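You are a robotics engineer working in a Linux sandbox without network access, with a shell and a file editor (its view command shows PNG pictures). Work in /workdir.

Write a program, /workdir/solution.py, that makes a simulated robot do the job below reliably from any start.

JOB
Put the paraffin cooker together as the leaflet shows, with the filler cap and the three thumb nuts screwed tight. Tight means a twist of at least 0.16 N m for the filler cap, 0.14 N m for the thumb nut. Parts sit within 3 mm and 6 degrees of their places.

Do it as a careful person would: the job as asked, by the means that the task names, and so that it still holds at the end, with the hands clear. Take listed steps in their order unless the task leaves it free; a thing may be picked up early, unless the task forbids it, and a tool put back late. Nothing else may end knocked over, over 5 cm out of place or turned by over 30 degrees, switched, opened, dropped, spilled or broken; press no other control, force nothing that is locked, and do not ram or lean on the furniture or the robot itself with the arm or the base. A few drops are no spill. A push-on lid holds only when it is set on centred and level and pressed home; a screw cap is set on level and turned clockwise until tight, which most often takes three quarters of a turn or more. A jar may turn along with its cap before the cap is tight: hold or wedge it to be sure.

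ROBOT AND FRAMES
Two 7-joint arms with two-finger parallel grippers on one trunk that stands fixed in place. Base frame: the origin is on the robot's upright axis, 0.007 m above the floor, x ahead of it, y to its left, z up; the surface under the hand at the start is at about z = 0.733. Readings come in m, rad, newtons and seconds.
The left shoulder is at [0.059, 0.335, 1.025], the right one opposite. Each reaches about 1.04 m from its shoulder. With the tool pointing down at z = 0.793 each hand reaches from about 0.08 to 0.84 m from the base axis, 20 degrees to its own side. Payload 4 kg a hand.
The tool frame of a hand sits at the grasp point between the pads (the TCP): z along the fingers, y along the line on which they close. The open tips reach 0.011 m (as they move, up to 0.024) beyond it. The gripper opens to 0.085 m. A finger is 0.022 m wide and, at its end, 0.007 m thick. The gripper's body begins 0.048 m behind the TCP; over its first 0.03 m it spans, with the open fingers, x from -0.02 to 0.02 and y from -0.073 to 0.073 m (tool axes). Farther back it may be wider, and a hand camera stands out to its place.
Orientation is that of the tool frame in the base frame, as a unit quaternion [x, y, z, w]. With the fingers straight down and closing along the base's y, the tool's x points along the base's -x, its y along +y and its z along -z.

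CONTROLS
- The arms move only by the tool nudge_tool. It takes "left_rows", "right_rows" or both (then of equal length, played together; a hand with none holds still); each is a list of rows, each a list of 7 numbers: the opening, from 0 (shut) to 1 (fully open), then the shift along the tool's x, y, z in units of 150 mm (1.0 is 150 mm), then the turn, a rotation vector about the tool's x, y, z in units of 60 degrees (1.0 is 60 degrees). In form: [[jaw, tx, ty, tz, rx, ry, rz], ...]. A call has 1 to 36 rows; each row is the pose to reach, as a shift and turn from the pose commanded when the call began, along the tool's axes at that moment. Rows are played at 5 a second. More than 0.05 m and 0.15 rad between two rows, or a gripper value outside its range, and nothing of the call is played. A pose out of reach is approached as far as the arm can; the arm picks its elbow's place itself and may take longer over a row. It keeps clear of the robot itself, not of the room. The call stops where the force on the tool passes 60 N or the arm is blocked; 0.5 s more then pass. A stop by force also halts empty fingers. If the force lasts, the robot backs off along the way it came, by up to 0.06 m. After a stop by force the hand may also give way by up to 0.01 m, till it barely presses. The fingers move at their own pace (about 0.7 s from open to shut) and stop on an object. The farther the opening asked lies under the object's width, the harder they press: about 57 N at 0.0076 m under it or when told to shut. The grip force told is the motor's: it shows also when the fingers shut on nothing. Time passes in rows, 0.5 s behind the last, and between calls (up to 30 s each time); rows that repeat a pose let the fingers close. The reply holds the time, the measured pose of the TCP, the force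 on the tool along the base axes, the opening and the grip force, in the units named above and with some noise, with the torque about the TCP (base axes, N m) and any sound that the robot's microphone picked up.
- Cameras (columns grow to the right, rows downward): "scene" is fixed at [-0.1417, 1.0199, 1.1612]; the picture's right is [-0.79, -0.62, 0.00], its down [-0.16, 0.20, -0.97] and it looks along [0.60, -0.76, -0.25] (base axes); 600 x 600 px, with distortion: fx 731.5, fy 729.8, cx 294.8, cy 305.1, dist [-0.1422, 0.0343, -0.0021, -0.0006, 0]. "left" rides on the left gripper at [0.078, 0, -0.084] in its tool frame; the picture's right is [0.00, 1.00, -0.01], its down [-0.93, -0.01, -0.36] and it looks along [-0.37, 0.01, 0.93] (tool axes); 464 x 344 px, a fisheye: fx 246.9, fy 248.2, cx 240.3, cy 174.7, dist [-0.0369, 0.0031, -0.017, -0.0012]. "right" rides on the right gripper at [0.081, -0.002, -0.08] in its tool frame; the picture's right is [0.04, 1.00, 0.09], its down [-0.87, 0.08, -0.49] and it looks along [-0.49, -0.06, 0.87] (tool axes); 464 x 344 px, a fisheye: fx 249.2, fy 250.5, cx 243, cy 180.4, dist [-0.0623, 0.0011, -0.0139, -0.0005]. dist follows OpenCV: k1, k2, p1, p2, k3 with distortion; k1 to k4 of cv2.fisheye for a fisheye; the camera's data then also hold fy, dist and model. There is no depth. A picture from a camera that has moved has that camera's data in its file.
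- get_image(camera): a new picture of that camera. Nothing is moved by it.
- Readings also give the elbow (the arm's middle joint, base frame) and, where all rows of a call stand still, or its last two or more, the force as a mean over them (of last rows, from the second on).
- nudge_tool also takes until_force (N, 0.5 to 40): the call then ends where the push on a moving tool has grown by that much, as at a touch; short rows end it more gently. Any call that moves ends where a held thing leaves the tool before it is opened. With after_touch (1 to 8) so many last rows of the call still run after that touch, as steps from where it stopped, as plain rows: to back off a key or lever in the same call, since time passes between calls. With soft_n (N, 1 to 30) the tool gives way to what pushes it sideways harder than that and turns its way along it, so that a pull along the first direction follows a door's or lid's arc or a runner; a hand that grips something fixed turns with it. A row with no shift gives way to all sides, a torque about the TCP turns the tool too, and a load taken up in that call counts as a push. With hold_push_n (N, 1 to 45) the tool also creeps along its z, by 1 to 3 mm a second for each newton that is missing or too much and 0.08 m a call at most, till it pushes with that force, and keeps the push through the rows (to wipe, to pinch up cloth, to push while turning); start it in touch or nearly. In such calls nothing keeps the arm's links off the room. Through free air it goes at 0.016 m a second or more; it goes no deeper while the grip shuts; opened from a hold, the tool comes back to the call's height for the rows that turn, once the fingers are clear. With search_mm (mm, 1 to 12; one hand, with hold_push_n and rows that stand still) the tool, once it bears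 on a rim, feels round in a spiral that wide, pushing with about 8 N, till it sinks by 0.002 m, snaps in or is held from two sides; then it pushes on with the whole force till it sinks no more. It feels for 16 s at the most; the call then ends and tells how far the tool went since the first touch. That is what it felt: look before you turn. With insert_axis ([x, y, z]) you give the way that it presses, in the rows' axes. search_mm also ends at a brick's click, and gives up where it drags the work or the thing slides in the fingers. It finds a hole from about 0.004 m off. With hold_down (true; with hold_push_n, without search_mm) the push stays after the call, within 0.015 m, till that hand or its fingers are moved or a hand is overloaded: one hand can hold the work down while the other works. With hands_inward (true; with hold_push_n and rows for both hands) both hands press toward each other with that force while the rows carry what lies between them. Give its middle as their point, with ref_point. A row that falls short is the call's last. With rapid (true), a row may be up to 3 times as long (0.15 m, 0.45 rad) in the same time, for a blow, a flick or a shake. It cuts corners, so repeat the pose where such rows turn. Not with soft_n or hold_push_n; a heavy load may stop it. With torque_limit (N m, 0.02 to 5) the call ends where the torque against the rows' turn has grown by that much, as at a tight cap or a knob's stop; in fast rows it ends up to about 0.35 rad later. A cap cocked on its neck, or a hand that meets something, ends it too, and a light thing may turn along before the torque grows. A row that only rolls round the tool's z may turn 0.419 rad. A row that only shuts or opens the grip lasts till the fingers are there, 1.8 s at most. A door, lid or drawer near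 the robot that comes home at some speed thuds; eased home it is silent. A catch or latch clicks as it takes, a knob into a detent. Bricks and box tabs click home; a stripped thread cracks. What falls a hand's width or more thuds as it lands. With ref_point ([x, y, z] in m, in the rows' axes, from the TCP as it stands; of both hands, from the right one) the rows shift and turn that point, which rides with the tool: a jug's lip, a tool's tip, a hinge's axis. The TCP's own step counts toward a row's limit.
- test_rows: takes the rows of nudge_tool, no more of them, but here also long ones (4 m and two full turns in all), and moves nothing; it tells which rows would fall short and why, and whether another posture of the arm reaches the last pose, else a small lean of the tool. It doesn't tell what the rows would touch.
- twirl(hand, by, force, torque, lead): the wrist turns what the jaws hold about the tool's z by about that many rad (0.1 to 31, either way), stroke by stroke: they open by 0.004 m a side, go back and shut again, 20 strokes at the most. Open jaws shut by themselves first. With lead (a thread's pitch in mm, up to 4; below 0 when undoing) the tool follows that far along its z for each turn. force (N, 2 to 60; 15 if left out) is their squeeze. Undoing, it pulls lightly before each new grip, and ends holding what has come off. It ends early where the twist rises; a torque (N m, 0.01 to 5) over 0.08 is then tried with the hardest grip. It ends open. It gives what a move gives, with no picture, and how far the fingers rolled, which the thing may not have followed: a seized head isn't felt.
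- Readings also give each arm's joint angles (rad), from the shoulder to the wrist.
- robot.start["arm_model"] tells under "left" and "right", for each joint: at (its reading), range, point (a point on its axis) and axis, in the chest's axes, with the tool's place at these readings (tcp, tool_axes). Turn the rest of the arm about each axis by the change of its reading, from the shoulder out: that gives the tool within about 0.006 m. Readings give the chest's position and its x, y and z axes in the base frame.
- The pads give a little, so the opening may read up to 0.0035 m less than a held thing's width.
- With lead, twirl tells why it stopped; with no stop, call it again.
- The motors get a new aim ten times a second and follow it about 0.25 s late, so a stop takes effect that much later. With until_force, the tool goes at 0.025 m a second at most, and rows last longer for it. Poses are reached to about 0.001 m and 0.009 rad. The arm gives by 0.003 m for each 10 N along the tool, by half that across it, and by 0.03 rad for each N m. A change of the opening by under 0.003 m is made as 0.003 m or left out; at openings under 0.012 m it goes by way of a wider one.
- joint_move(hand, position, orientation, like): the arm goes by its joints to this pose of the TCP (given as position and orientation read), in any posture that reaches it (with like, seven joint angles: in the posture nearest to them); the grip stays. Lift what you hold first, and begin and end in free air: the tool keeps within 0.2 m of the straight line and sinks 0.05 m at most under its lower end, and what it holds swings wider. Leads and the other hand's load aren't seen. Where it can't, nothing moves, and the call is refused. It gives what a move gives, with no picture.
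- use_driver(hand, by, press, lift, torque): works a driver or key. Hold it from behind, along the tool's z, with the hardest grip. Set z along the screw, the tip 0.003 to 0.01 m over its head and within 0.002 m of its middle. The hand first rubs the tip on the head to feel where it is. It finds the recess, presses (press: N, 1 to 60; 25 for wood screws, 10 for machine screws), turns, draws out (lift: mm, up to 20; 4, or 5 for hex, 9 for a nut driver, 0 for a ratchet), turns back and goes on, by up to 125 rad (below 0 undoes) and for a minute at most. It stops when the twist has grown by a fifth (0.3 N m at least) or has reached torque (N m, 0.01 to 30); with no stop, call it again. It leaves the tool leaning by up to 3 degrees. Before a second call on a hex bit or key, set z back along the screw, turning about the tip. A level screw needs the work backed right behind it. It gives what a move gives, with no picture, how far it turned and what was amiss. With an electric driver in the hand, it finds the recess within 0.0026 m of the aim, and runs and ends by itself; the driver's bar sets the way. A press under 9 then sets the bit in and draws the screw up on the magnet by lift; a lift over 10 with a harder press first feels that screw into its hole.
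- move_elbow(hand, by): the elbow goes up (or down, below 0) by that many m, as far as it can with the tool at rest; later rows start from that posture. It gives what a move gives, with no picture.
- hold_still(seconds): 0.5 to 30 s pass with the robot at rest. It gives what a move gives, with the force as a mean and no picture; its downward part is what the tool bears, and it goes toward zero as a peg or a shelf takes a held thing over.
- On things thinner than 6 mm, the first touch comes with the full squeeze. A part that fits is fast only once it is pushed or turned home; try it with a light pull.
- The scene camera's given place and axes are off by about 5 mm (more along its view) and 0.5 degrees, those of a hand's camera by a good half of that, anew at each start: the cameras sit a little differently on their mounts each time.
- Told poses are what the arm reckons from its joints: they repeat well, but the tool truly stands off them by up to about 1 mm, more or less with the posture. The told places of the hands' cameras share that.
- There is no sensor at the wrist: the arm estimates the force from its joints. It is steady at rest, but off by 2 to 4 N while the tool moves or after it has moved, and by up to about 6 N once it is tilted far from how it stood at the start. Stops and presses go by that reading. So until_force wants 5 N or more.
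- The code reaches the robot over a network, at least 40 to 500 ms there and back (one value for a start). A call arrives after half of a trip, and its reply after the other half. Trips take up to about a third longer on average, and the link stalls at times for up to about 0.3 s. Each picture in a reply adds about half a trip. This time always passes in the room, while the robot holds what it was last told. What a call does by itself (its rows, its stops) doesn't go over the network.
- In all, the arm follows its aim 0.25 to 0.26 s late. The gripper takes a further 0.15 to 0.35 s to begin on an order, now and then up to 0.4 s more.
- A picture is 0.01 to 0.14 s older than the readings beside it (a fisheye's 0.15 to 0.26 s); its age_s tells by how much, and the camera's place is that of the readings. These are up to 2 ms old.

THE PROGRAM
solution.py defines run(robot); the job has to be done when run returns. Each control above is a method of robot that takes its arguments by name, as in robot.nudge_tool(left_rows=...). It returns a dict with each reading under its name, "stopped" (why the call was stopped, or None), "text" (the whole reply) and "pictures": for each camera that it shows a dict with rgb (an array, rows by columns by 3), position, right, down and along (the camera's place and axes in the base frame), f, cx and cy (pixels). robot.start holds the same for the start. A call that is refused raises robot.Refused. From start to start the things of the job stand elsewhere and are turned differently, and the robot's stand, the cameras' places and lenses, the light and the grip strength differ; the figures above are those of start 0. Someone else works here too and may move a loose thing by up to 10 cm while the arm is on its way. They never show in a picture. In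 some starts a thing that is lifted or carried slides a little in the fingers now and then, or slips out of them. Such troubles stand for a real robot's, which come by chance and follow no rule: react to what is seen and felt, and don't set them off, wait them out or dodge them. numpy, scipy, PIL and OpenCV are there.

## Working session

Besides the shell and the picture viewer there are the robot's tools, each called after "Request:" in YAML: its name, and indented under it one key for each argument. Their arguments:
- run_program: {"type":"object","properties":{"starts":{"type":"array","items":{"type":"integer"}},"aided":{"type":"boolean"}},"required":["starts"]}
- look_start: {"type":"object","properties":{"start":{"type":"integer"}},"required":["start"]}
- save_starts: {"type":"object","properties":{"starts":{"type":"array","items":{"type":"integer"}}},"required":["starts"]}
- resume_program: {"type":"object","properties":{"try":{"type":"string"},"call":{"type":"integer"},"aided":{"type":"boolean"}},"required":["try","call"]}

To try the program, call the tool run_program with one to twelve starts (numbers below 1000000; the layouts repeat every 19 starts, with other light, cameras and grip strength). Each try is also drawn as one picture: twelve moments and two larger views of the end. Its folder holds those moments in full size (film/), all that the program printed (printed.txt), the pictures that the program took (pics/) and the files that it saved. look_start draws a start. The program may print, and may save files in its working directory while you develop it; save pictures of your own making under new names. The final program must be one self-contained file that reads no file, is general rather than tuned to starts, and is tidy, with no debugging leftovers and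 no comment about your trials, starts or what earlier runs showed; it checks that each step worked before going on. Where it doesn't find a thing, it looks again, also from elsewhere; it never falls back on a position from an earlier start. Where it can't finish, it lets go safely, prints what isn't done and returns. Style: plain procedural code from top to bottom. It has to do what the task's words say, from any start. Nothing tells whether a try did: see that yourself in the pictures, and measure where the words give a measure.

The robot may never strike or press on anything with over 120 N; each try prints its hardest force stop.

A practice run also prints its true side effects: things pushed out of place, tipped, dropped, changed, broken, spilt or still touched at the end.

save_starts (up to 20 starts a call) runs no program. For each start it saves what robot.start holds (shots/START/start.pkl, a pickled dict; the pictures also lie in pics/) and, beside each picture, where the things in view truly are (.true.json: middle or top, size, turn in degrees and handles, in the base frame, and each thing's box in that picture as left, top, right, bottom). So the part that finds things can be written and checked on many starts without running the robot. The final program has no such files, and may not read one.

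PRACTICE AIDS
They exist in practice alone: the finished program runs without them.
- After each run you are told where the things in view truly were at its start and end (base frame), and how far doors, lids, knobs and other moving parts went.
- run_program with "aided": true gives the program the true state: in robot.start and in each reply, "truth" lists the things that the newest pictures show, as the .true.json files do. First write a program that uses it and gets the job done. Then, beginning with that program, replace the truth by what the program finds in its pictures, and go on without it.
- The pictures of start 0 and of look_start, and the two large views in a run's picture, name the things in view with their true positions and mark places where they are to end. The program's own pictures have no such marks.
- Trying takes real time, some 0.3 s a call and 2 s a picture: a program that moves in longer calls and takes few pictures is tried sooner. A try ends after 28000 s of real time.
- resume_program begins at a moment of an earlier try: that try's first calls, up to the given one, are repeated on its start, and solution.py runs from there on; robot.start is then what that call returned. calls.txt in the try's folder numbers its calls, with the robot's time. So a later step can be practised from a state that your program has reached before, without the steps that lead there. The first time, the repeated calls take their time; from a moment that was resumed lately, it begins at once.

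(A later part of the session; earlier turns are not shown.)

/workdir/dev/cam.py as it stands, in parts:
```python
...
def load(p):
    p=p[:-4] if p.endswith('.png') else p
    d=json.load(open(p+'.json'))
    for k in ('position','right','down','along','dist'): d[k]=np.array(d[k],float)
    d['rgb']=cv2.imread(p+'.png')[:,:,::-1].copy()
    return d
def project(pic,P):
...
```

View /workdir/v/a.png

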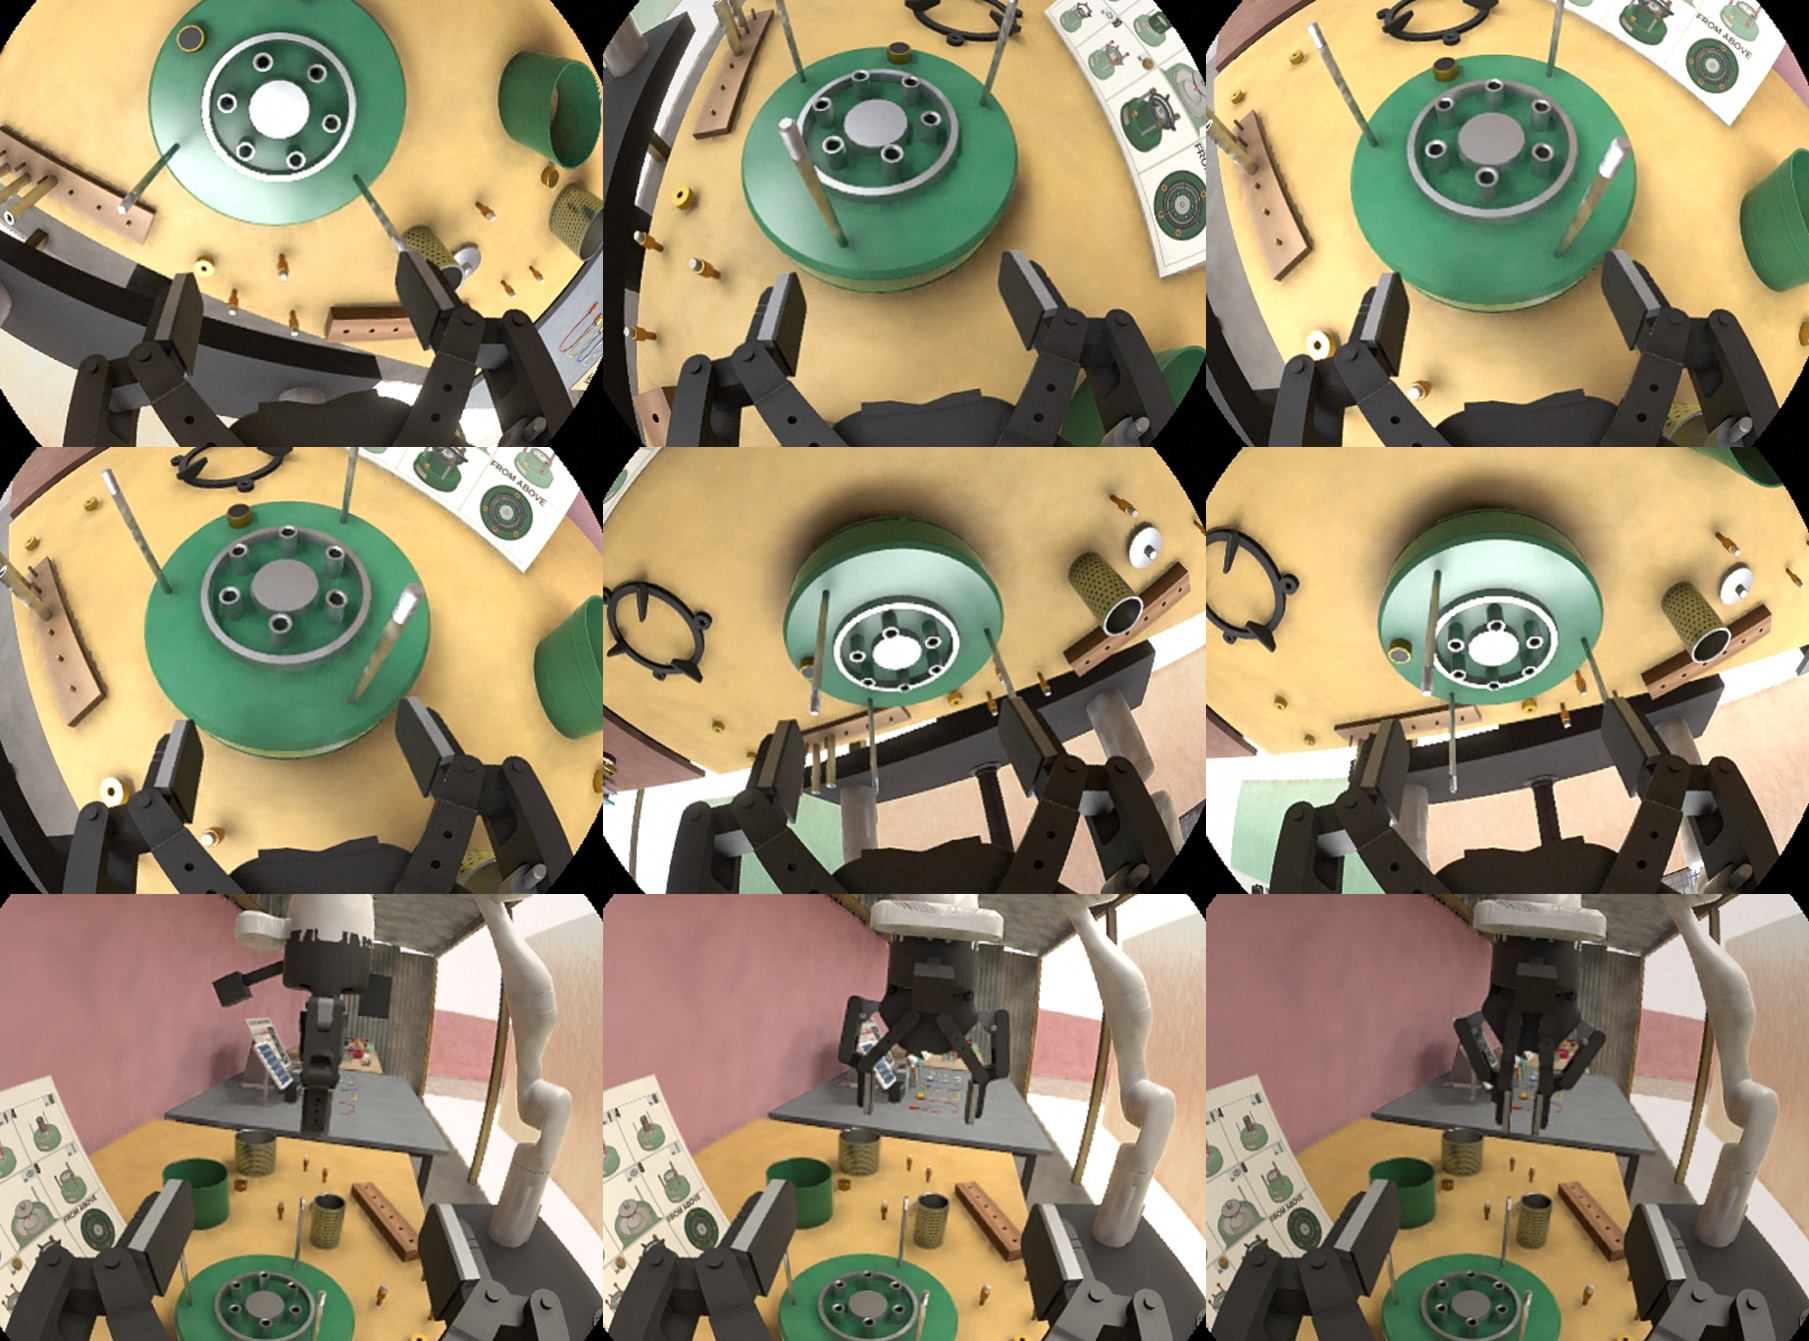

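View /workdir/runs/004_start1/film.png

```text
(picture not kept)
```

```bash
cd /workdir && mkdir -p dev/src && cat > dev/src/a_motion.py <<'E'
"""Puts the paraffin cooker together: cap, wicks, sleeves, chimney, spreader, spacers, stand, nuts."""
from types import SimpleNamespace

import cv2
import numpy as np
from scipy.spatial.transform import Rotation

HANDS = ("left", "right")
SIDE = {"left": 1.0, "right": -1.0}
OTHER = {"left": "right", "right": "left"}
UP = np.array([0.0, 0.0, 1.0])
FINGERS_DOWN = np.diag([1.0, -1.0, -1.0])
FULL_OPENING = 0.085
WRIST_TO_TCP = 0.31
WRIST_REACH = (0.29, 0.70)


class Trouble(Exception):
    """A step did not go as it should."""


# ---------------------------------------------------------------- geometry

def norm(v):
    return float(np.linalg.norm(v))


def wrap(angle):
    return (angle + np.pi) % (2 * np.pi) - np.pi


def heading(angle):
    return np.array([np.cos(angle), np.sin(angle), 0.0])


def bearing(v):
    return float(np.arctan2(v[1], v[0]))


def turn(vector):
    return Rotation.from_rotvec(vector).as_matrix()


def frame(position=(0, 0, 0), rotation=np.eye(3)):
    pose = np.eye(4)
    pose[:3, :3], pose[:3, 3] = rotation, position
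    return pose


def inverse(pose):
    return frame(-pose[:3, :3].T @ pose[:3, 3], pose[:3, :3].T)


def apply(pose, points):
    return np.asarray(points) @ pose[:3, :3].T + pose[:3, 3]


def shifted(pose, by):
    return frame(pose[:3, 3] + by, pose[:3, :3])


def attitude(yaw, lean=0.0, bank=0.0):
    """Tool axes with the camera on the side of yaw and the fingers leaning out that way."""
    return Rotation.from_euler("ZYX", [yaw, -lean, bank]).as_matrix() @ FINGERS_DOWN


# ---------------------------------------------------------------- moving

def measured(job, hand):
    return frame(job.reply[hand + "_position"],
                 Rotation.from_quat(job.reply[hand + "_orientation"]).as_matrix())


def outward(job, hand, point):
    return bearing(point - job.shoulder[hand])


def stretch(job, hand, pose):
    return norm(apply(pose, [0, 0, -WRIST_TO_TCP]) - job.shoulder[hand])


def angles(job, hand, pose):
    """Yaw, lean and bank, with the yaw on the branch that the wrist can roll through."""
    yaw, pitch, bank = Rotation.from_matrix(pose[:3, :3] @ FINGERS_DOWN).as_euler("ZYX")
    middle = outward(job, hand, pose[:3, 3])
    return np.array([middle + wrap(yaw - middle), -pitch, bank])


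def line(job, hand, start, goal, step=0.04, twist=0.12):
    a, b = angles(job, hand, start), angles(job, hand, goal)
    shift = goal[:3, 3] - start[:3, 3]
    count = int(max(norm(shift) / step, np.abs(b - a).sum() / twist)) + 1
    return [frame(start[:3, 3] + shift * t, attitude(*(a + (b - a) * t)))
            for t in np.arange(1, count + 1) / count]


def play(job, hand, poses, **options):
    """Sends poses as rows. Tells whether all of them were played."""
    for first in range(0, len(poses), 36):
        batch = poses[first:first + 36]
        back = inverse(job.aim[hand])
        jaw = float(np.clip(job.jaw[hand] / FULL_OPENING, 0, 1))
        rows = []
        for pose in batch:
            step = back @ pose
            twist = Rotation.from_matrix(step[:3, :3]).as_rotvec()
            rows.append([jaw] + (step[:3, 3] / 0.15).tolist() + (twist / (np.pi / 3)).tolist())
        job.reply = job.robot.nudge_tool(**{hand + "_rows": rows}, **options)
        if job.reply["stopped"] or "out of reach" in job.reply["text"]:
            job.aim[hand] = measured(job, hand)
            return False
        job.aim[hand] = batch[-1]
    return True


def move(job, hand, goal, step=0.04, rest=0, **options):
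    return play(job, hand, line(job, hand, job.aim[hand], goal, step) + [goal] * rest, **options)


def set_jaw(job, hand, opening):
    job.jaw[hand] = opening
    play(job, hand, [job.aim[hand]] * 2)
    return job.reply[hand + "_opening"]


def park_pose(hand):
    return frame([0.30, 0.62 * SIDE[hand], 1.08], attitude(0.85 * SIDE[hand]))


def unwind(job, hand):
    """Parks the arm with its elbow up and its wrist in the middle of its range."""
    pose = park_pose(hand)
    job.reply = job.robot.joint_move(
        hand=hand, position=pose[:3, 3].tolist(), like=[-0.85, 0.2, 0.0, 1.6, 0.0, 1.4, 0.0],
        orientation=Rotation.from_matrix(pose[:3, :3]).as_quat().tolist())
    job.aim[hand] = measured(job, hand)


def new_job(robot):
    job = SimpleNamespace(robot=robot, reply=robot.start)
    chest = np.array(robot.start["chest position"])
    job.shoulder = {h: chest + robot.start["arm_model"][h]["point"][1] for h in HANDS}
    job.aim = {h: measured(job, h) for h in HANDS}
    job.jaw = {h: robot.start[h + "_opening"] for h in HANDS}
    return job
E
cat > dev/logger.py <<'E'


# ---- dev logging
import pickle as _pk, time as _tm
np.set_printoptions(precision=4,suppress=True,linewidth=200)
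LOG=[]
def snap0(job,h,tag):
    pic=job.robot.get_image(camera=h)['pictures'][h]
    q=dict(pic); q.pop('rgb'); q['png']=cv2.imencode('.png',pic['rgb'])[1]
    q.update(tag=tag,hand=h,tools={k:measured(job,k) for k in HANDS},openings={k:job.reply[k+'_opening'] for k in HANDS})
    LOG.append(q)
    return pic
def dump(extra=None): _pk.dump((LOG,extra),open('log.pkl','wb'))
def extra(r):
    return {k:v for k,v in r.items() if not (k in('text','pictures','truth','clock') or k.startswith(('left_','right_','chest')) or 'allow a turn' in k or v is None)}
OUT=open('dbg.txt','w')
def dbg(*a): print(*a,file=OUT,flush=True)
def st(job,h,tag=''):
    r=job.reply
    dbg(tag,h[0],'t',r['clock'],'p',r[h+'_position'],'err',np.round((measured(job,h)-job.aim[h])[:3,3]*1e3,1),'F',r[h+'_ft_force'],r[h+'_ft_torque'],'w',r[h+'_opening'],r[h+'_grip_force'],extra(r) or '')
E
cat dev/src/a_motion.py dev/logger.py > solution.py; cat >> solution.py <<'E'
CAM=np.array([0.08,0,-0.084])
def run(robot):
    job=new_job(robot); t0=_tm.time()
    truth=robot.start['truth']
    T=[t for t in truth if 'tank' in t['name']][0]
    c=np.array([*T['centre'][:2],T['foot_top_z'][0]+0.06])
    for h in HANDS: unwind(job,h); st(job,h)
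    for h in HANDS:
        k=0
        for x,lean in ((0.42,0.0),(0.55,0.25),(0.71,0.45)):
            ys=(0.62,0.44,0.26,0.08)[::(-1)**k]; k+=1
            for y in ys:
                p=np.array([x,y*SIDE[h],0.74+0.35]); R=attitude(outward(job,h,p),lean)
                move(job,h,frame(p-R@CAM,R),rest=2); st(job,h); snap0(job,h,'survey')
        az=outward(job,h,c)
        for lean in np.arange(0,0.9,0.05):
            R=attitude(az,lean); P=frame(c-R[:,2]*0.19/np.cos(lean),R)
            if stretch(job,h,P)<0.66: break
        for roll in (0,-1,-2,2,1):
            move(job,h,P@frame(rotation=turn([0,0,roll])),rest=2); st(job,h,'roll'); dbg(job.reply[h+'_joint angles']); snap0(job,h,'roll')
        move(job,h,P)
        for w in (0.05,0.02):
            set_jaw(job,h,w); snap0(job,h,'jaw')
        job.jaw[h]=0.085
        move(job,h,park_pose(h)); st(job,h)
    dump(truth); print(_tm.time()-t0)
E
```

```text
(no output)
```

Request:
run_program:
  starts: [0,1,3,8,9,12,17]
  aided: true

```text
start 0: the program ran to its end; ended at 127 s after 84 calls; force stops 0; side effects: none; picture: runs/005_start0/film.png
truly, at the start (base frame, m): paraffin cooker tank middle [0.644, 0.046, 0.814], turned 7.0 degrees; wick middle [0.64, -0.202, 0.752], turned -90.0 degrees; wick middle [0.626, -0.405, 0.752], turned 96.0 degrees; wick middle [0.573, -0.392, 0.752], turned -31.0 degrees; wick middle [0.61, -0.171, 0.752], turned -165.0 degrees; wick middle [0.422, -0.112, 0.752], turned 111.0 degrees; wick middle [0.658, -0.331, 0.752], turned 21.0 degrees; narrow burner sleeve middle [0.48, -0.101, 0.772], turned -88.0 degrees; wide burner sleeve middle [0.878, -0.129, 0.772], turned 108.0 degrees; cooker chimney middle [0.757, -0.386, 0.774], turned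 -166.0 degrees; flame spreader middle [0.616, -0.25, 0.745], turned -117.0 degrees; pot stand middle [0.607, 0.298, 0.746], turned 171.0 degrees; spacer middle [0.42, 0.342, 0.787], turned -1.0 degrees; spacer middle [0.424, 0.284, 0.787], turned 26.0 degrees; spacer middle [0.459, 0.254, 0.787], turned 61.0 degrees; filler cap middle [0.466, -0.026, 0.74], turned -142.0 degrees
truly, at the end (base frame, m): paraffin cooker tank middle [0.644, 0.046, 0.814], turned 7.0 degrees; wick middle [0.64, -0.202, 0.752], turned -90.0 degrees; wick middle [0.626, -0.405, 0.752], turned 96.0 degrees; wick middle [0.573, -0.392, 0.752], turned -31.0 degrees; wick middle [0.61, -0.171, 0.752], turned -165.0 degrees; wick middle [0.422, -0.112, 0.752], turned 111.0 degrees; wick middle [0.658, -0.331, 0.752], turned 21.0 degrees; narrow burner sleeve middle [0.48, -0.101, 0.772], turned -88.0 degrees; wide burner sleeve middle [0.878, -0.129, 0.772], turned 108.0 degrees; cooker chimney middle [0.757, -0.386, 0.774], turned -166.0 degrees; flame spreader middle [0.616, -0.25, 0.745], turned -117.0 degrees; pot stand middle [0.607, 0.298, 0.746], turned 171.0 degrees; spacer middle [0.42, 0.342, 0.787], turned -1.0 degrees; spacer middle [0.424, 0.284, 0.787], turned 26.0 degrees; spacer middle [0.459, 0.254, 0.787], turned 61.0 degrees; filler cap middle [0.466, -0.026, 0.74], turned -142.0 degrees
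123.13415288925171

start 1: the program ran to its end; ended at 129 s after 83 calls; force stops 0; side effects: none; picture: runs/005_start1/film.png
truly, at the start (base frame, m): paraffin cooker tank middle [0.543, -0.066, 0.836], turned 163.0 degrees; wick middle [0.306, -0.111, 0.77], turned 169.0 degrees; wick middle [0.38, -0.145, 0.77], turned 2.0 degrees; wick middle [0.544, -0.349, 0.77], turned 155.0 degrees; wick middle [0.298, -0.198, 0.77], turned -21.0 degrees; wick middle [0.459, -0.517, 0.77], turned 67.0 degrees; wick middle [0.506, -0.567, 0.77], turned -135.0 degrees; narrow burner sleeve middle [0.459, -0.298, 0.791], turned -68.0 degrees; wide burner sleeve middle [0.629, -0.561, 0.791], turned -24.0 degrees; cooker chimney middle [0.706, -0.343, 0.792], turned 88.0 degrees; flame spreader middle [0.461, -0.392, 0.762], turned 23.0 degrees; pot stand middle [0.698, 0.188, 0.764], turned 153.0 degrees; spacer middle [0.363, 0.235, 0.806], turned 63.0 degrees; spacer middle [0.362, 0.194, 0.806], turned 125.0 degrees; spacer middle [0.374, 0.149, 0.806], turned -169.0 degrees; filler cap middle [0.643, -0.452, 0.757], turned 58.0 degrees
truly, at the end (base frame, m): paraffin cooker tank middle [0.543, -0.066, 0.836], turned 163.0 degrees; wick middle [0.306, -0.111, 0.77], turned 169.0 degrees; wick middle [0.38, -0.145, 0.77], turned 2.0 degrees; wick middle [0.544, -0.349, 0.77], turned 155.0 degrees; wick middle [0.298, -0.198, 0.77], turned -21.0 degrees; wick middle [0.459, -0.517, 0.77], turned 67.0 degrees; wick middle [0.506, -0.567, 0.77], turned -135.0 degrees; narrow burner sleeve middle [0.459, -0.298, 0.791], turned -68.0 degrees; wide burner sleeve middle [0.629, -0.561, 0.791], turned -24.0 degrees; cooker chimney middle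 [0.706, -0.343, 0.792], turned 88.0 degrees; flame spreader middle [0.461, -0.392, 0.762], turned 23.0 degrees; pot stand middle [0.698, 0.188, 0.764], turned 153.0 degrees; spacer middle [0.363, 0.235, 0.806], turned 63.0 degrees; spacer middle [0.362, 0.194, 0.806], turned 125.0 degrees; spacer middle [0.374, 0.149, 0.806], turned -169.0 degrees; filler cap middle [0.643, -0.452, 0.757], turned 58.0 degrees
123.175133228302

start 3: the program ran to its end; ended at 122 s after 83 calls; force stops 0; side effects: none; picture: runs/005_start3/film.png
truly, at the start (base frame, m): paraffin cooker tank middle [0.681, -0.063, 0.828], turned -110.0 degrees; wick middle [0.429, -0.576, 0.765], turned 4.0 degrees; wick middle [0.522, -0.352, 0.765], turned 16.0 degrees; wick middle [0.523, -0.079, 0.765], turned 57.0 degrees; wick middle [0.476, -0.16, 0.765], turned 65.0 degrees; wick middle [0.557, -0.245, 0.765], turned -58.0 degrees; wick middle [0.416, -0.342, 0.765], turned 138.0 degrees; narrow burner sleeve middle [0.623, -0.267, 0.785], turned -167.0 degrees; wide burner sleeve middle [0.829, -0.336, 0.785], turned 123.0 degrees; cooker chimney middle [0.616, -0.522, 0.787], turned 108.0 degrees; flame spreader middle [0.51, -0.544, 0.758], turned -122.0 degrees; pot stand middle [0.8, 0.247, 0.759], turned -17.0 degrees; spacer middle [0.556, 0.287, 0.8], turned -123.0 degrees; spacer middle [0.536, 0.267, 0.8], turned 152.0 degrees; spacer middle [0.547, 0.236, 0.8], turned -23.0 degrees; filler cap middle [0.582, -0.349, 0.753], turned 157.0 degrees
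truly, at the end (base frame, m): paraffin cooker tank middle [0.681, -0.063, 0.828], turned -110.0 degrees; wick middle [0.429, -0.576, 0.765], turned 4.0 degrees; wick middle [0.522, -0.352, 0.765], turned 16.0 degrees; wick middle [0.523, -0.079, 0.765], turned 57.0 degrees; wick middle [0.476, -0.16, 0.765], turned 65.0 degrees; wick middle [0.557, -0.245, 0.765], turned -58.0 degrees; wick middle [0.416, -0.342, 0.765], turned 138.0 degrees; narrow burner sleeve middle [0.623, -0.267, 0.785], turned -167.0 degrees; wide burner sleeve middle [0.829, -0.336, 0.785], turned 123.0 degrees; cooker chimney middle [0.616, -0.522, 0.787], turned 108.0 degrees; flame spreader middle [0.51, -0.544, 0.758], turned -122.0 degrees; pot stand middle [0.8, 0.247, 0.759], turned -17.0 degrees; spacer middle [0.556, 0.287, 0.8], turned -123.0 degrees; spacer middle [0.536, 0.267, 0.8], turned 152.0 degrees; spacer middle [0.547, 0.236, 0.8], turned -23.0 degrees; filler cap middle [0.582, -0.349, 0.753], turned 157.0 degrees
119.03717303276062

start 8: the program ran to its end; ended at 146 s after 82 calls; force stops 0; side effects: none; picture: runs/005_start8/film.png
truly, at the start (base frame, m): paraffin cooker tank middle [0.616, -0.162, 0.835], turned -86.0 degrees; wick middle [0.477, -0.295, 0.768], turned -172.0 degrees; wick middle [0.455, -0.154, 0.768], turned 177.0 degrees; wick middle [0.534, -0.49, 0.768], turned -86.0 degrees; wick middle [0.383, -0.596, 0.768], turned 127.0 degrees; wick middle [0.414, -0.566, 0.768], turned -131.0 degrees; wick middle [0.382, -0.234, 0.768], turned 146.0 degrees; narrow burner sleeve middle [0.789, -0.266, 0.789], turned 177.0 degrees; wide burner sleeve middle [0.639, -0.54, 0.789], turned -75.0 degrees; cooker chimney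 middle [0.604, -0.367, 0.791], turned 94.0 degrees; flame spreader middle [0.477, -0.434, 0.76], turned -116.0 degrees; pot stand middle [0.731, 0.175, 0.762], turned 86.0 degrees; spacer middle [0.533, 0.237, 0.805], turned 64.0 degrees; spacer middle [0.54, 0.189, 0.805], turned 0.0 degrees; spacer middle [0.518, 0.16, 0.805], turned -162.0 degrees; filler cap middle [0.501, 0.036, 0.767], turned 170.0 degrees
truly, at the end (base frame, m): paraffin cooker tank middle [0.616, -0.162, 0.835], turned -86.0 degrees; wick middle [0.477, -0.295, 0.768], turned -172.0 degrees; wick middle [0.455, -0.154, 0.768], turned 177.0 degrees; wick middle [0.534, -0.49, 0.768], turned -86.0 degrees; wick middle [0.383, -0.596, 0.768], turned 127.0 degrees; wick middle [0.414, -0.566, 0.768], turned -131.0 degrees; wick middle [0.382, -0.234, 0.768], turned 146.0 degrees; narrow burner sleeve middle [0.789, -0.266, 0.789], turned 177.0 degrees; wide burner sleeve middle [0.639, -0.54, 0.789], turned -75.0 degrees; cooker chimney middle [0.604, -0.367, 0.791], turned 94.0 degrees; flame spreader middle [0.477, -0.434, 0.76], turned -116.0 degrees; pot stand middle [0.731, 0.175, 0.762], turned 86.0 degrees; spacer middle [0.533, 0.237, 0.805], turned 64.0 degrees; spacer middle [0.54, 0.189, 0.805], turned 0.0 degrees; spacer middle [0.518, 0.16, 0.805], turned -162.0 degrees; filler cap middle [0.501, 0.036, 0.767], turned 170.0 degrees
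142.4015052318573

start 9: the program ran to its end; ended at 120 s after 82 calls; force stops 0; side effects: none; picture: runs/005_start9/film.png
truly, at the start (base frame, m): paraffin cooker tank middle [0.472, -0.017, 0.821], turned -8.0 degrees; wick middle [0.295, -0.15, 0.754], turned -103.0 degrees; wick middle [0.3, -0.005, 0.754], turned -91.0 degrees; wick middle [0.462, -0.397, 0.754], turned -161.0 degrees; wick middle [0.555, -0.529, 0.754], turned 83.0 degrees; wick middle [0.477, -0.222, 0.754], turned -41.0 degrees; wick middle [0.297, -0.232, 0.754], turned 146.0 degrees; narrow burner sleeve middle [0.4, -0.551, 0.775], turned -169.0 degrees; wide burner sleeve middle [0.62, -0.446, 0.775], turned -13.0 degrees; cooker chimney middle [0.64, -0.232, 0.777], turned 86.0 degrees; flame spreader middle [0.502, -0.318, 0.746], turned -89.0 degrees; pot stand middle [0.551, 0.304, 0.747], turned 171.0 degrees; spacer middle [0.332, 0.324, 0.791], turned 10.0 degrees; spacer middle [0.316, 0.282, 0.791], turned -51.0 degrees; spacer middle [0.348, 0.23, 0.791], turned -173.0 degrees; filler cap middle [0.416, -0.218, 0.741], turned -14.0 degrees
truly, at the end (base frame, m): paraffin cooker tank middle [0.472, -0.017, 0.821], turned -8.0 degrees; wick middle [0.295, -0.15, 0.754], turned -103.0 degrees; wick middle [0.3, -0.005, 0.754], turned -91.0 degrees; wick middle [0.462, -0.397, 0.754], turned -161.0 degrees; wick middle [0.555, -0.529, 0.754], turned 83.0 degrees; wick middle [0.477, -0.222, 0.754], turned -41.0 degrees; wick middle [0.297, -0.232, 0.754], turned 146.0 degrees; narrow burner sleeve middle [0.4, -0.551, 0.775], turned -169.0 degrees; wide burner sleeve middle [0.62, -0.446, 0.775], turned -13.0 degrees; cooker chimney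 middle [0.64, -0.232, 0.777], turned 86.0 degrees; flame spreader middle [0.502, -0.318, 0.746], turned -89.0 degrees; pot stand middle [0.551, 0.304, 0.747], turned 171.0 degrees; spacer middle [0.332, 0.324, 0.791], turned 10.0 degrees; spacer middle [0.316, 0.282, 0.791], turned -51.0 degrees; spacer middle [0.348, 0.23, 0.791], turned -173.0 degrees; filler cap middle [0.416, -0.218, 0.741], turned -14.0 degrees
116.50367546081543

start 12: the program ran to its end; ended at 127 s after 83 calls; force stops 0; side effects: none; picture: runs/005_start12/film.png
truly, at the start (base frame, m): paraffin cooker tank middle [0.557, 0.156, 0.831], turned -72.0 degrees; wick middle [0.438, 0.097, 0.766], turned -121.0 degrees; wick middle [0.63, -0.185, 0.766], turned -106.0 degrees; wick middle [0.749, 0.095, 0.766], turned 152.0 degrees; wick middle [0.66, -0.222, 0.766], turned -170.0 degrees; wick middle [0.435, 0.04, 0.766], turned 115.0 degrees; wick middle [0.573, -0.177, 0.766], turned 66.0 degrees; narrow burner sleeve middle [0.556, 0.001, 0.786], turned -40.0 degrees; wide burner sleeve middle [0.927, -0.19, 0.786], turned 71.0 degrees; cooker chimney middle [0.73, -0.03, 0.788], turned -85.0 degrees; flame spreader middle [0.795, -0.121, 0.758], turned -177.0 degrees; pot stand middle [0.57, 0.465, 0.759], turned -149.0 degrees; spacer middle [0.348, 0.51, 0.801], turned -96.0 degrees; spacer middle [0.376, 0.463, 0.801], turned 14.0 degrees; spacer middle [0.398, 0.407, 0.801], turned 118.0 degrees; filler cap middle [0.451, -0.202, 0.753], turned 28.0 degrees
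truly, at the end (base frame, m): paraffin cooker tank middle [0.557, 0.156, 0.831], turned -72.0 degrees; wick middle [0.438, 0.097, 0.766], turned -121.0 degrees; wick middle [0.63, -0.185, 0.766], turned -106.0 degrees; wick middle [0.749, 0.095, 0.766], turned 152.0 degrees; wick middle [0.66, -0.222, 0.766], turned -170.0 degrees; wick middle [0.435, 0.04, 0.766], turned 115.0 degrees; wick middle [0.573, -0.177, 0.766], turned 66.0 degrees; narrow burner sleeve middle [0.556, 0.001, 0.786], turned -40.0 degrees; wide burner sleeve middle [0.927, -0.19, 0.786], turned 71.0 degrees; cooker chimney middle [0.73, -0.03, 0.788], turned -85.0 degrees; flame spreader middle [0.795, -0.121, 0.758], turned -177.0 degrees; pot stand middle [0.57, 0.465, 0.759], turned -149.0 degrees; spacer middle [0.348, 0.51, 0.801], turned -96.0 degrees; spacer middle [0.376, 0.463, 0.801], turned 14.0 degrees; spacer middle [0.398, 0.407, 0.801], turned 118.0 degrees; filler cap middle [0.451, -0.202, 0.753], turned 28.0 degrees
120.86386203765869

start 17: the program ran to its end; ended at 125 s after 83 calls; force stops 0; side effects: none; picture: runs/005_start17/film.png
truly, at the start (base frame, m): paraffin cooker tank middle [0.572, 0.072, 0.836], turned 22.0 degrees; wick middle [0.564, -0.23, 0.769], turned -125.0 degrees; wick middle [0.539, -0.158, 0.769], turned -112.0 degrees; wick middle [0.605, -0.259, 0.769], turned 158.0 degrees; wick middle [0.421, 0.156, 0.769], turned 56.0 degrees; wick middle [0.41, -0.158, 0.776], turned 92.0 degrees; wick middle [0.524, -0.32, 0.769], turned -130.0 degrees; narrow burner sleeve middle [0.596, -0.147, 0.79], turned 82.0 degrees; wide burner sleeve middle [0.671, -0.291, 0.79], turned -82.0 degrees; cooker chimney middle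 [0.74, -0.119, 0.792], turned -114.0 degrees; flame spreader middle [0.688, -0.463, 0.761], turned 8.0 degrees; pot stand middle [0.55, 0.333, 0.762], turned -84.0 degrees; spacer middle [0.387, 0.454, 0.806], turned 19.0 degrees; spacer middle [0.383, 0.412, 0.806], turned -62.0 degrees; spacer middle [0.397, 0.376, 0.806], turned -133.0 degrees; filler cap middle [0.486, -0.1, 0.756], turned 30.0 degrees
truly, at the end (base frame, m): paraffin cooker tank middle [0.572, 0.072, 0.836], turned 22.0 degrees; wick middle [0.564, -0.23, 0.769], turned -125.0 degrees; wick middle [0.539, -0.158, 0.769], turned -112.0 degrees; wick middle [0.605, -0.259, 0.769], turned 158.0 degrees; wick middle [0.421, 0.156, 0.769], turned 56.0 degrees; wick middle [0.41, -0.158, 0.776], turned 92.0 degrees; wick middle [0.524, -0.32, 0.769], turned -130.0 degrees; narrow burner sleeve middle [0.596, -0.147, 0.79], turned 82.0 degrees; wide burner sleeve middle [0.671, -0.291, 0.79], turned -82.0 degrees; cooker chimney middle [0.74, -0.119, 0.792], turned -114.0 degrees; flame spreader middle [0.688, -0.463, 0.761], turned 8.0 degrees; pot stand middle [0.55, 0.333, 0.762], turned -84.0 degrees; spacer middle [0.387, 0.454, 0.806], turned 19.0 degrees; spacer middle [0.383, 0.412, 0.806], turned -62.0 degrees; spacer middle [0.397, 0.376, 0.806], turned -133.0 degrees; filler cap middle [0.486, -0.1, 0.756], turned 30.0 degrees
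120.68776893615723
```

```bash
cd /workdir/runs; ls; grep -h "{" */dbg.txt | cut -c1-300 | head; df -h /workdir | tail -1
```

```text
002_start1
003_start1
004_start1
005_start0
005_start1
005_start12
005_start17
005_start3
005_start8
005_start9
roll l t 52.0 p [0.6333, -0.0296, 0.9941] err [0. 0. 0.] F [-0.6, -0.2, 0.0] [0.1, 0.14, -0.15] w 0.0851 0.1 {'left hand out of reach, approached as far as the arm can': 'row 13 (row 13: joint 4 at its end (1 is at the shoulder); short by 0.002 m and 0.122 rad)'}
roll l t 58.1 p [0.6303, -0.0283, 0.994] err [0. 0. 0.] F [0.2, -1.4, 0.4] [0.16, -0.01, -0.2] w 0.0851 0.0 {'left hand out of reach, approached as far as the arm can': 'row 3 (row 3: joint 4 at its end (1 is at the shoulder); short by 0.003 m and 0.07 rad)'}
roll l t 62.4 p [0.5741, -0.1205, 0.9964] err [0. 0. 0.] F [-2.6, -2.7, -2.3] [0.4, -0.11, -0.05] w 0.0851 0.1 {'left hand out of reach, approached as far as the arm can': 'row 12 (row 12: joint 4 at its end (1 is at the shoulder); short by 0.002 m and 0.122 rad)'}
roll l t 67.2 p [0.5716, -0.1186, 0.995] err [0. 0. 0.] F [0.6, -0.6, -1.1] [0.11, 0.23, -0.13] w 0.0851 0.1 {'left hand out of reach, approached as far as the arm can': 'row 2 (row 2: joint 4 at its end (1 is at the shoulder); short by 0.003 m and 0.087 rad)'}
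/dev/vda        252G  1.6G   80G   2% /
```

```bash
cd /workdir && cat > dev/dv.py <<'E'
import pickle,cv2,numpy as np,glob,sys,os
np.set_printoptions(precision=4,suppress=True,linewidth=200)
def lib(parts='abcdefg'):
    g={}
    for f in sorted(glob.glob('/workdir/dev/src/*.py')):
        if os.path.basename(f)[0] in parts: exec(compile(open(f).read(),f,'exec'),g)
    return g
def loadlog(run):
    L,ex=pickle.load(open(f'/workdir/runs/{run}/log.pkl','rb'))
    for p in L:
        if 'png' in p: p['rgb']=cv2.imdecode(p.pop('png'),1)
    return L,ex
def sheet(name,ims,cols,sc=1):
    ims=[cv2.resize(np.ascontiguousarray(i),None,fx=sc,fy=sc,interpolation=cv2.INTER_CUBIC if sc>1 else cv2.INTER_AREA) for i in ims]
    H=max(i.shape[0] for i in ims);W=max(i.shape[1] for i in ims)
    ims=[cv2.copyMakeBorder(i,0,H-i.shape[0],0,W-i.shape[1],0) for i in ims]
    while len(ims)%cols: ims.append(ims[0]*0)
    cv2.imwrite('/workdir/v/'+name+'.png',np.vstack([np.hstack(ims[i:i+cols]) for i in range(0,len(ims),cols)])[:,:,::-1])
E
cd dev; python3 - <<'E'
from dv import *
ims=[]
for s,idx in ((9,(2,21,25)),(12,(3,22,26)),(17,(2,22,26))):
    L,_=loadlog(f'005_start{s}'); ims+=[L[i]['rgb'] for i in idx]
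sheet('a',ims,3,1.2)
E
```

```text
(no output)
```

View /workdir/v/a.png

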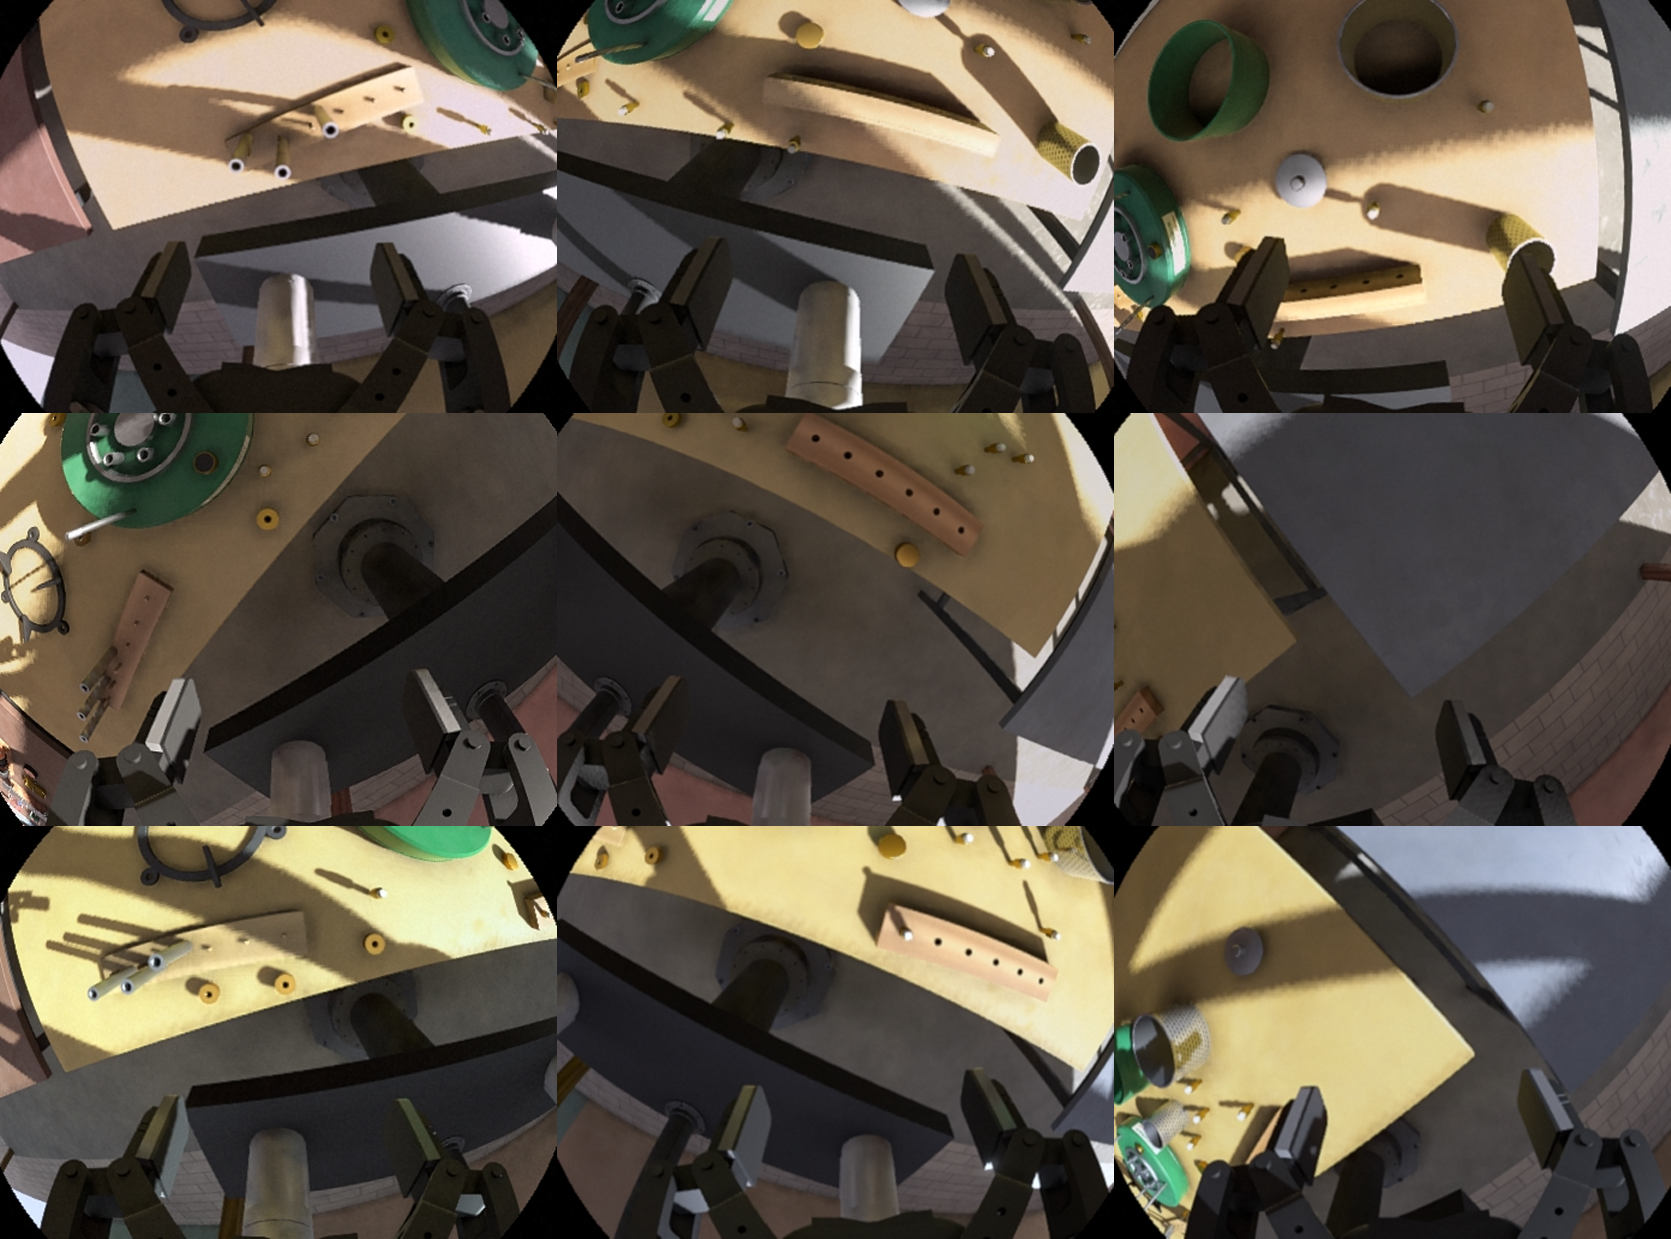

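```bash
cd /workdir/dev; python3 - <<'E'
from dv import *
from cam import project
L=pickle.load(open('../runs/004_start1/log.pkl','rb'))
ims=[]
for i,c in ((0,(60,0,360,220)),(6,(80,0,380,240)),(9,(90,30,340,270)),(7,(60,0,360,240))):
    im=L[i]['rgb'][c[1]:c[3],c[0]:c[2]]; ims.append(im)
sheet('a',ims,2,3)
# lathe space
out=[]
for idx in ([0],[6],[9],[0,1,2,3,4,5,6]):
  tot=0
  for i in idx:
    p=L[i]
    r=np.arange(0,0.12,0.00033);z=0.749+np.arange(0.10,0.0,-0.00033);a=np.linspace(0,2*np.pi,90,endpoint=False)
    acc=0
    for t in a:
        P=np.stack(np.broadcast_arrays(0.543+r[None]*np.cos(t),-0.066+r[None]*np.sin(t),z[:,None]),-1)
        uv=project(p,P).astype('f4'); v=cv2.remap(p['rgb'].astype('f4'),uv[...,0],uv[...,1],cv2.INTER_LINEAR)
        acc=acc+np.minimum(np.linalg.norm(np.gradient(v,axis=1),axis=2),10)
    tot=tot+acc
  out.append(np.dstack([np.uint8(tot/tot.max()*255)]*3))
sheet('b',out,4,1.2)
E
```

```text
(no output)
```

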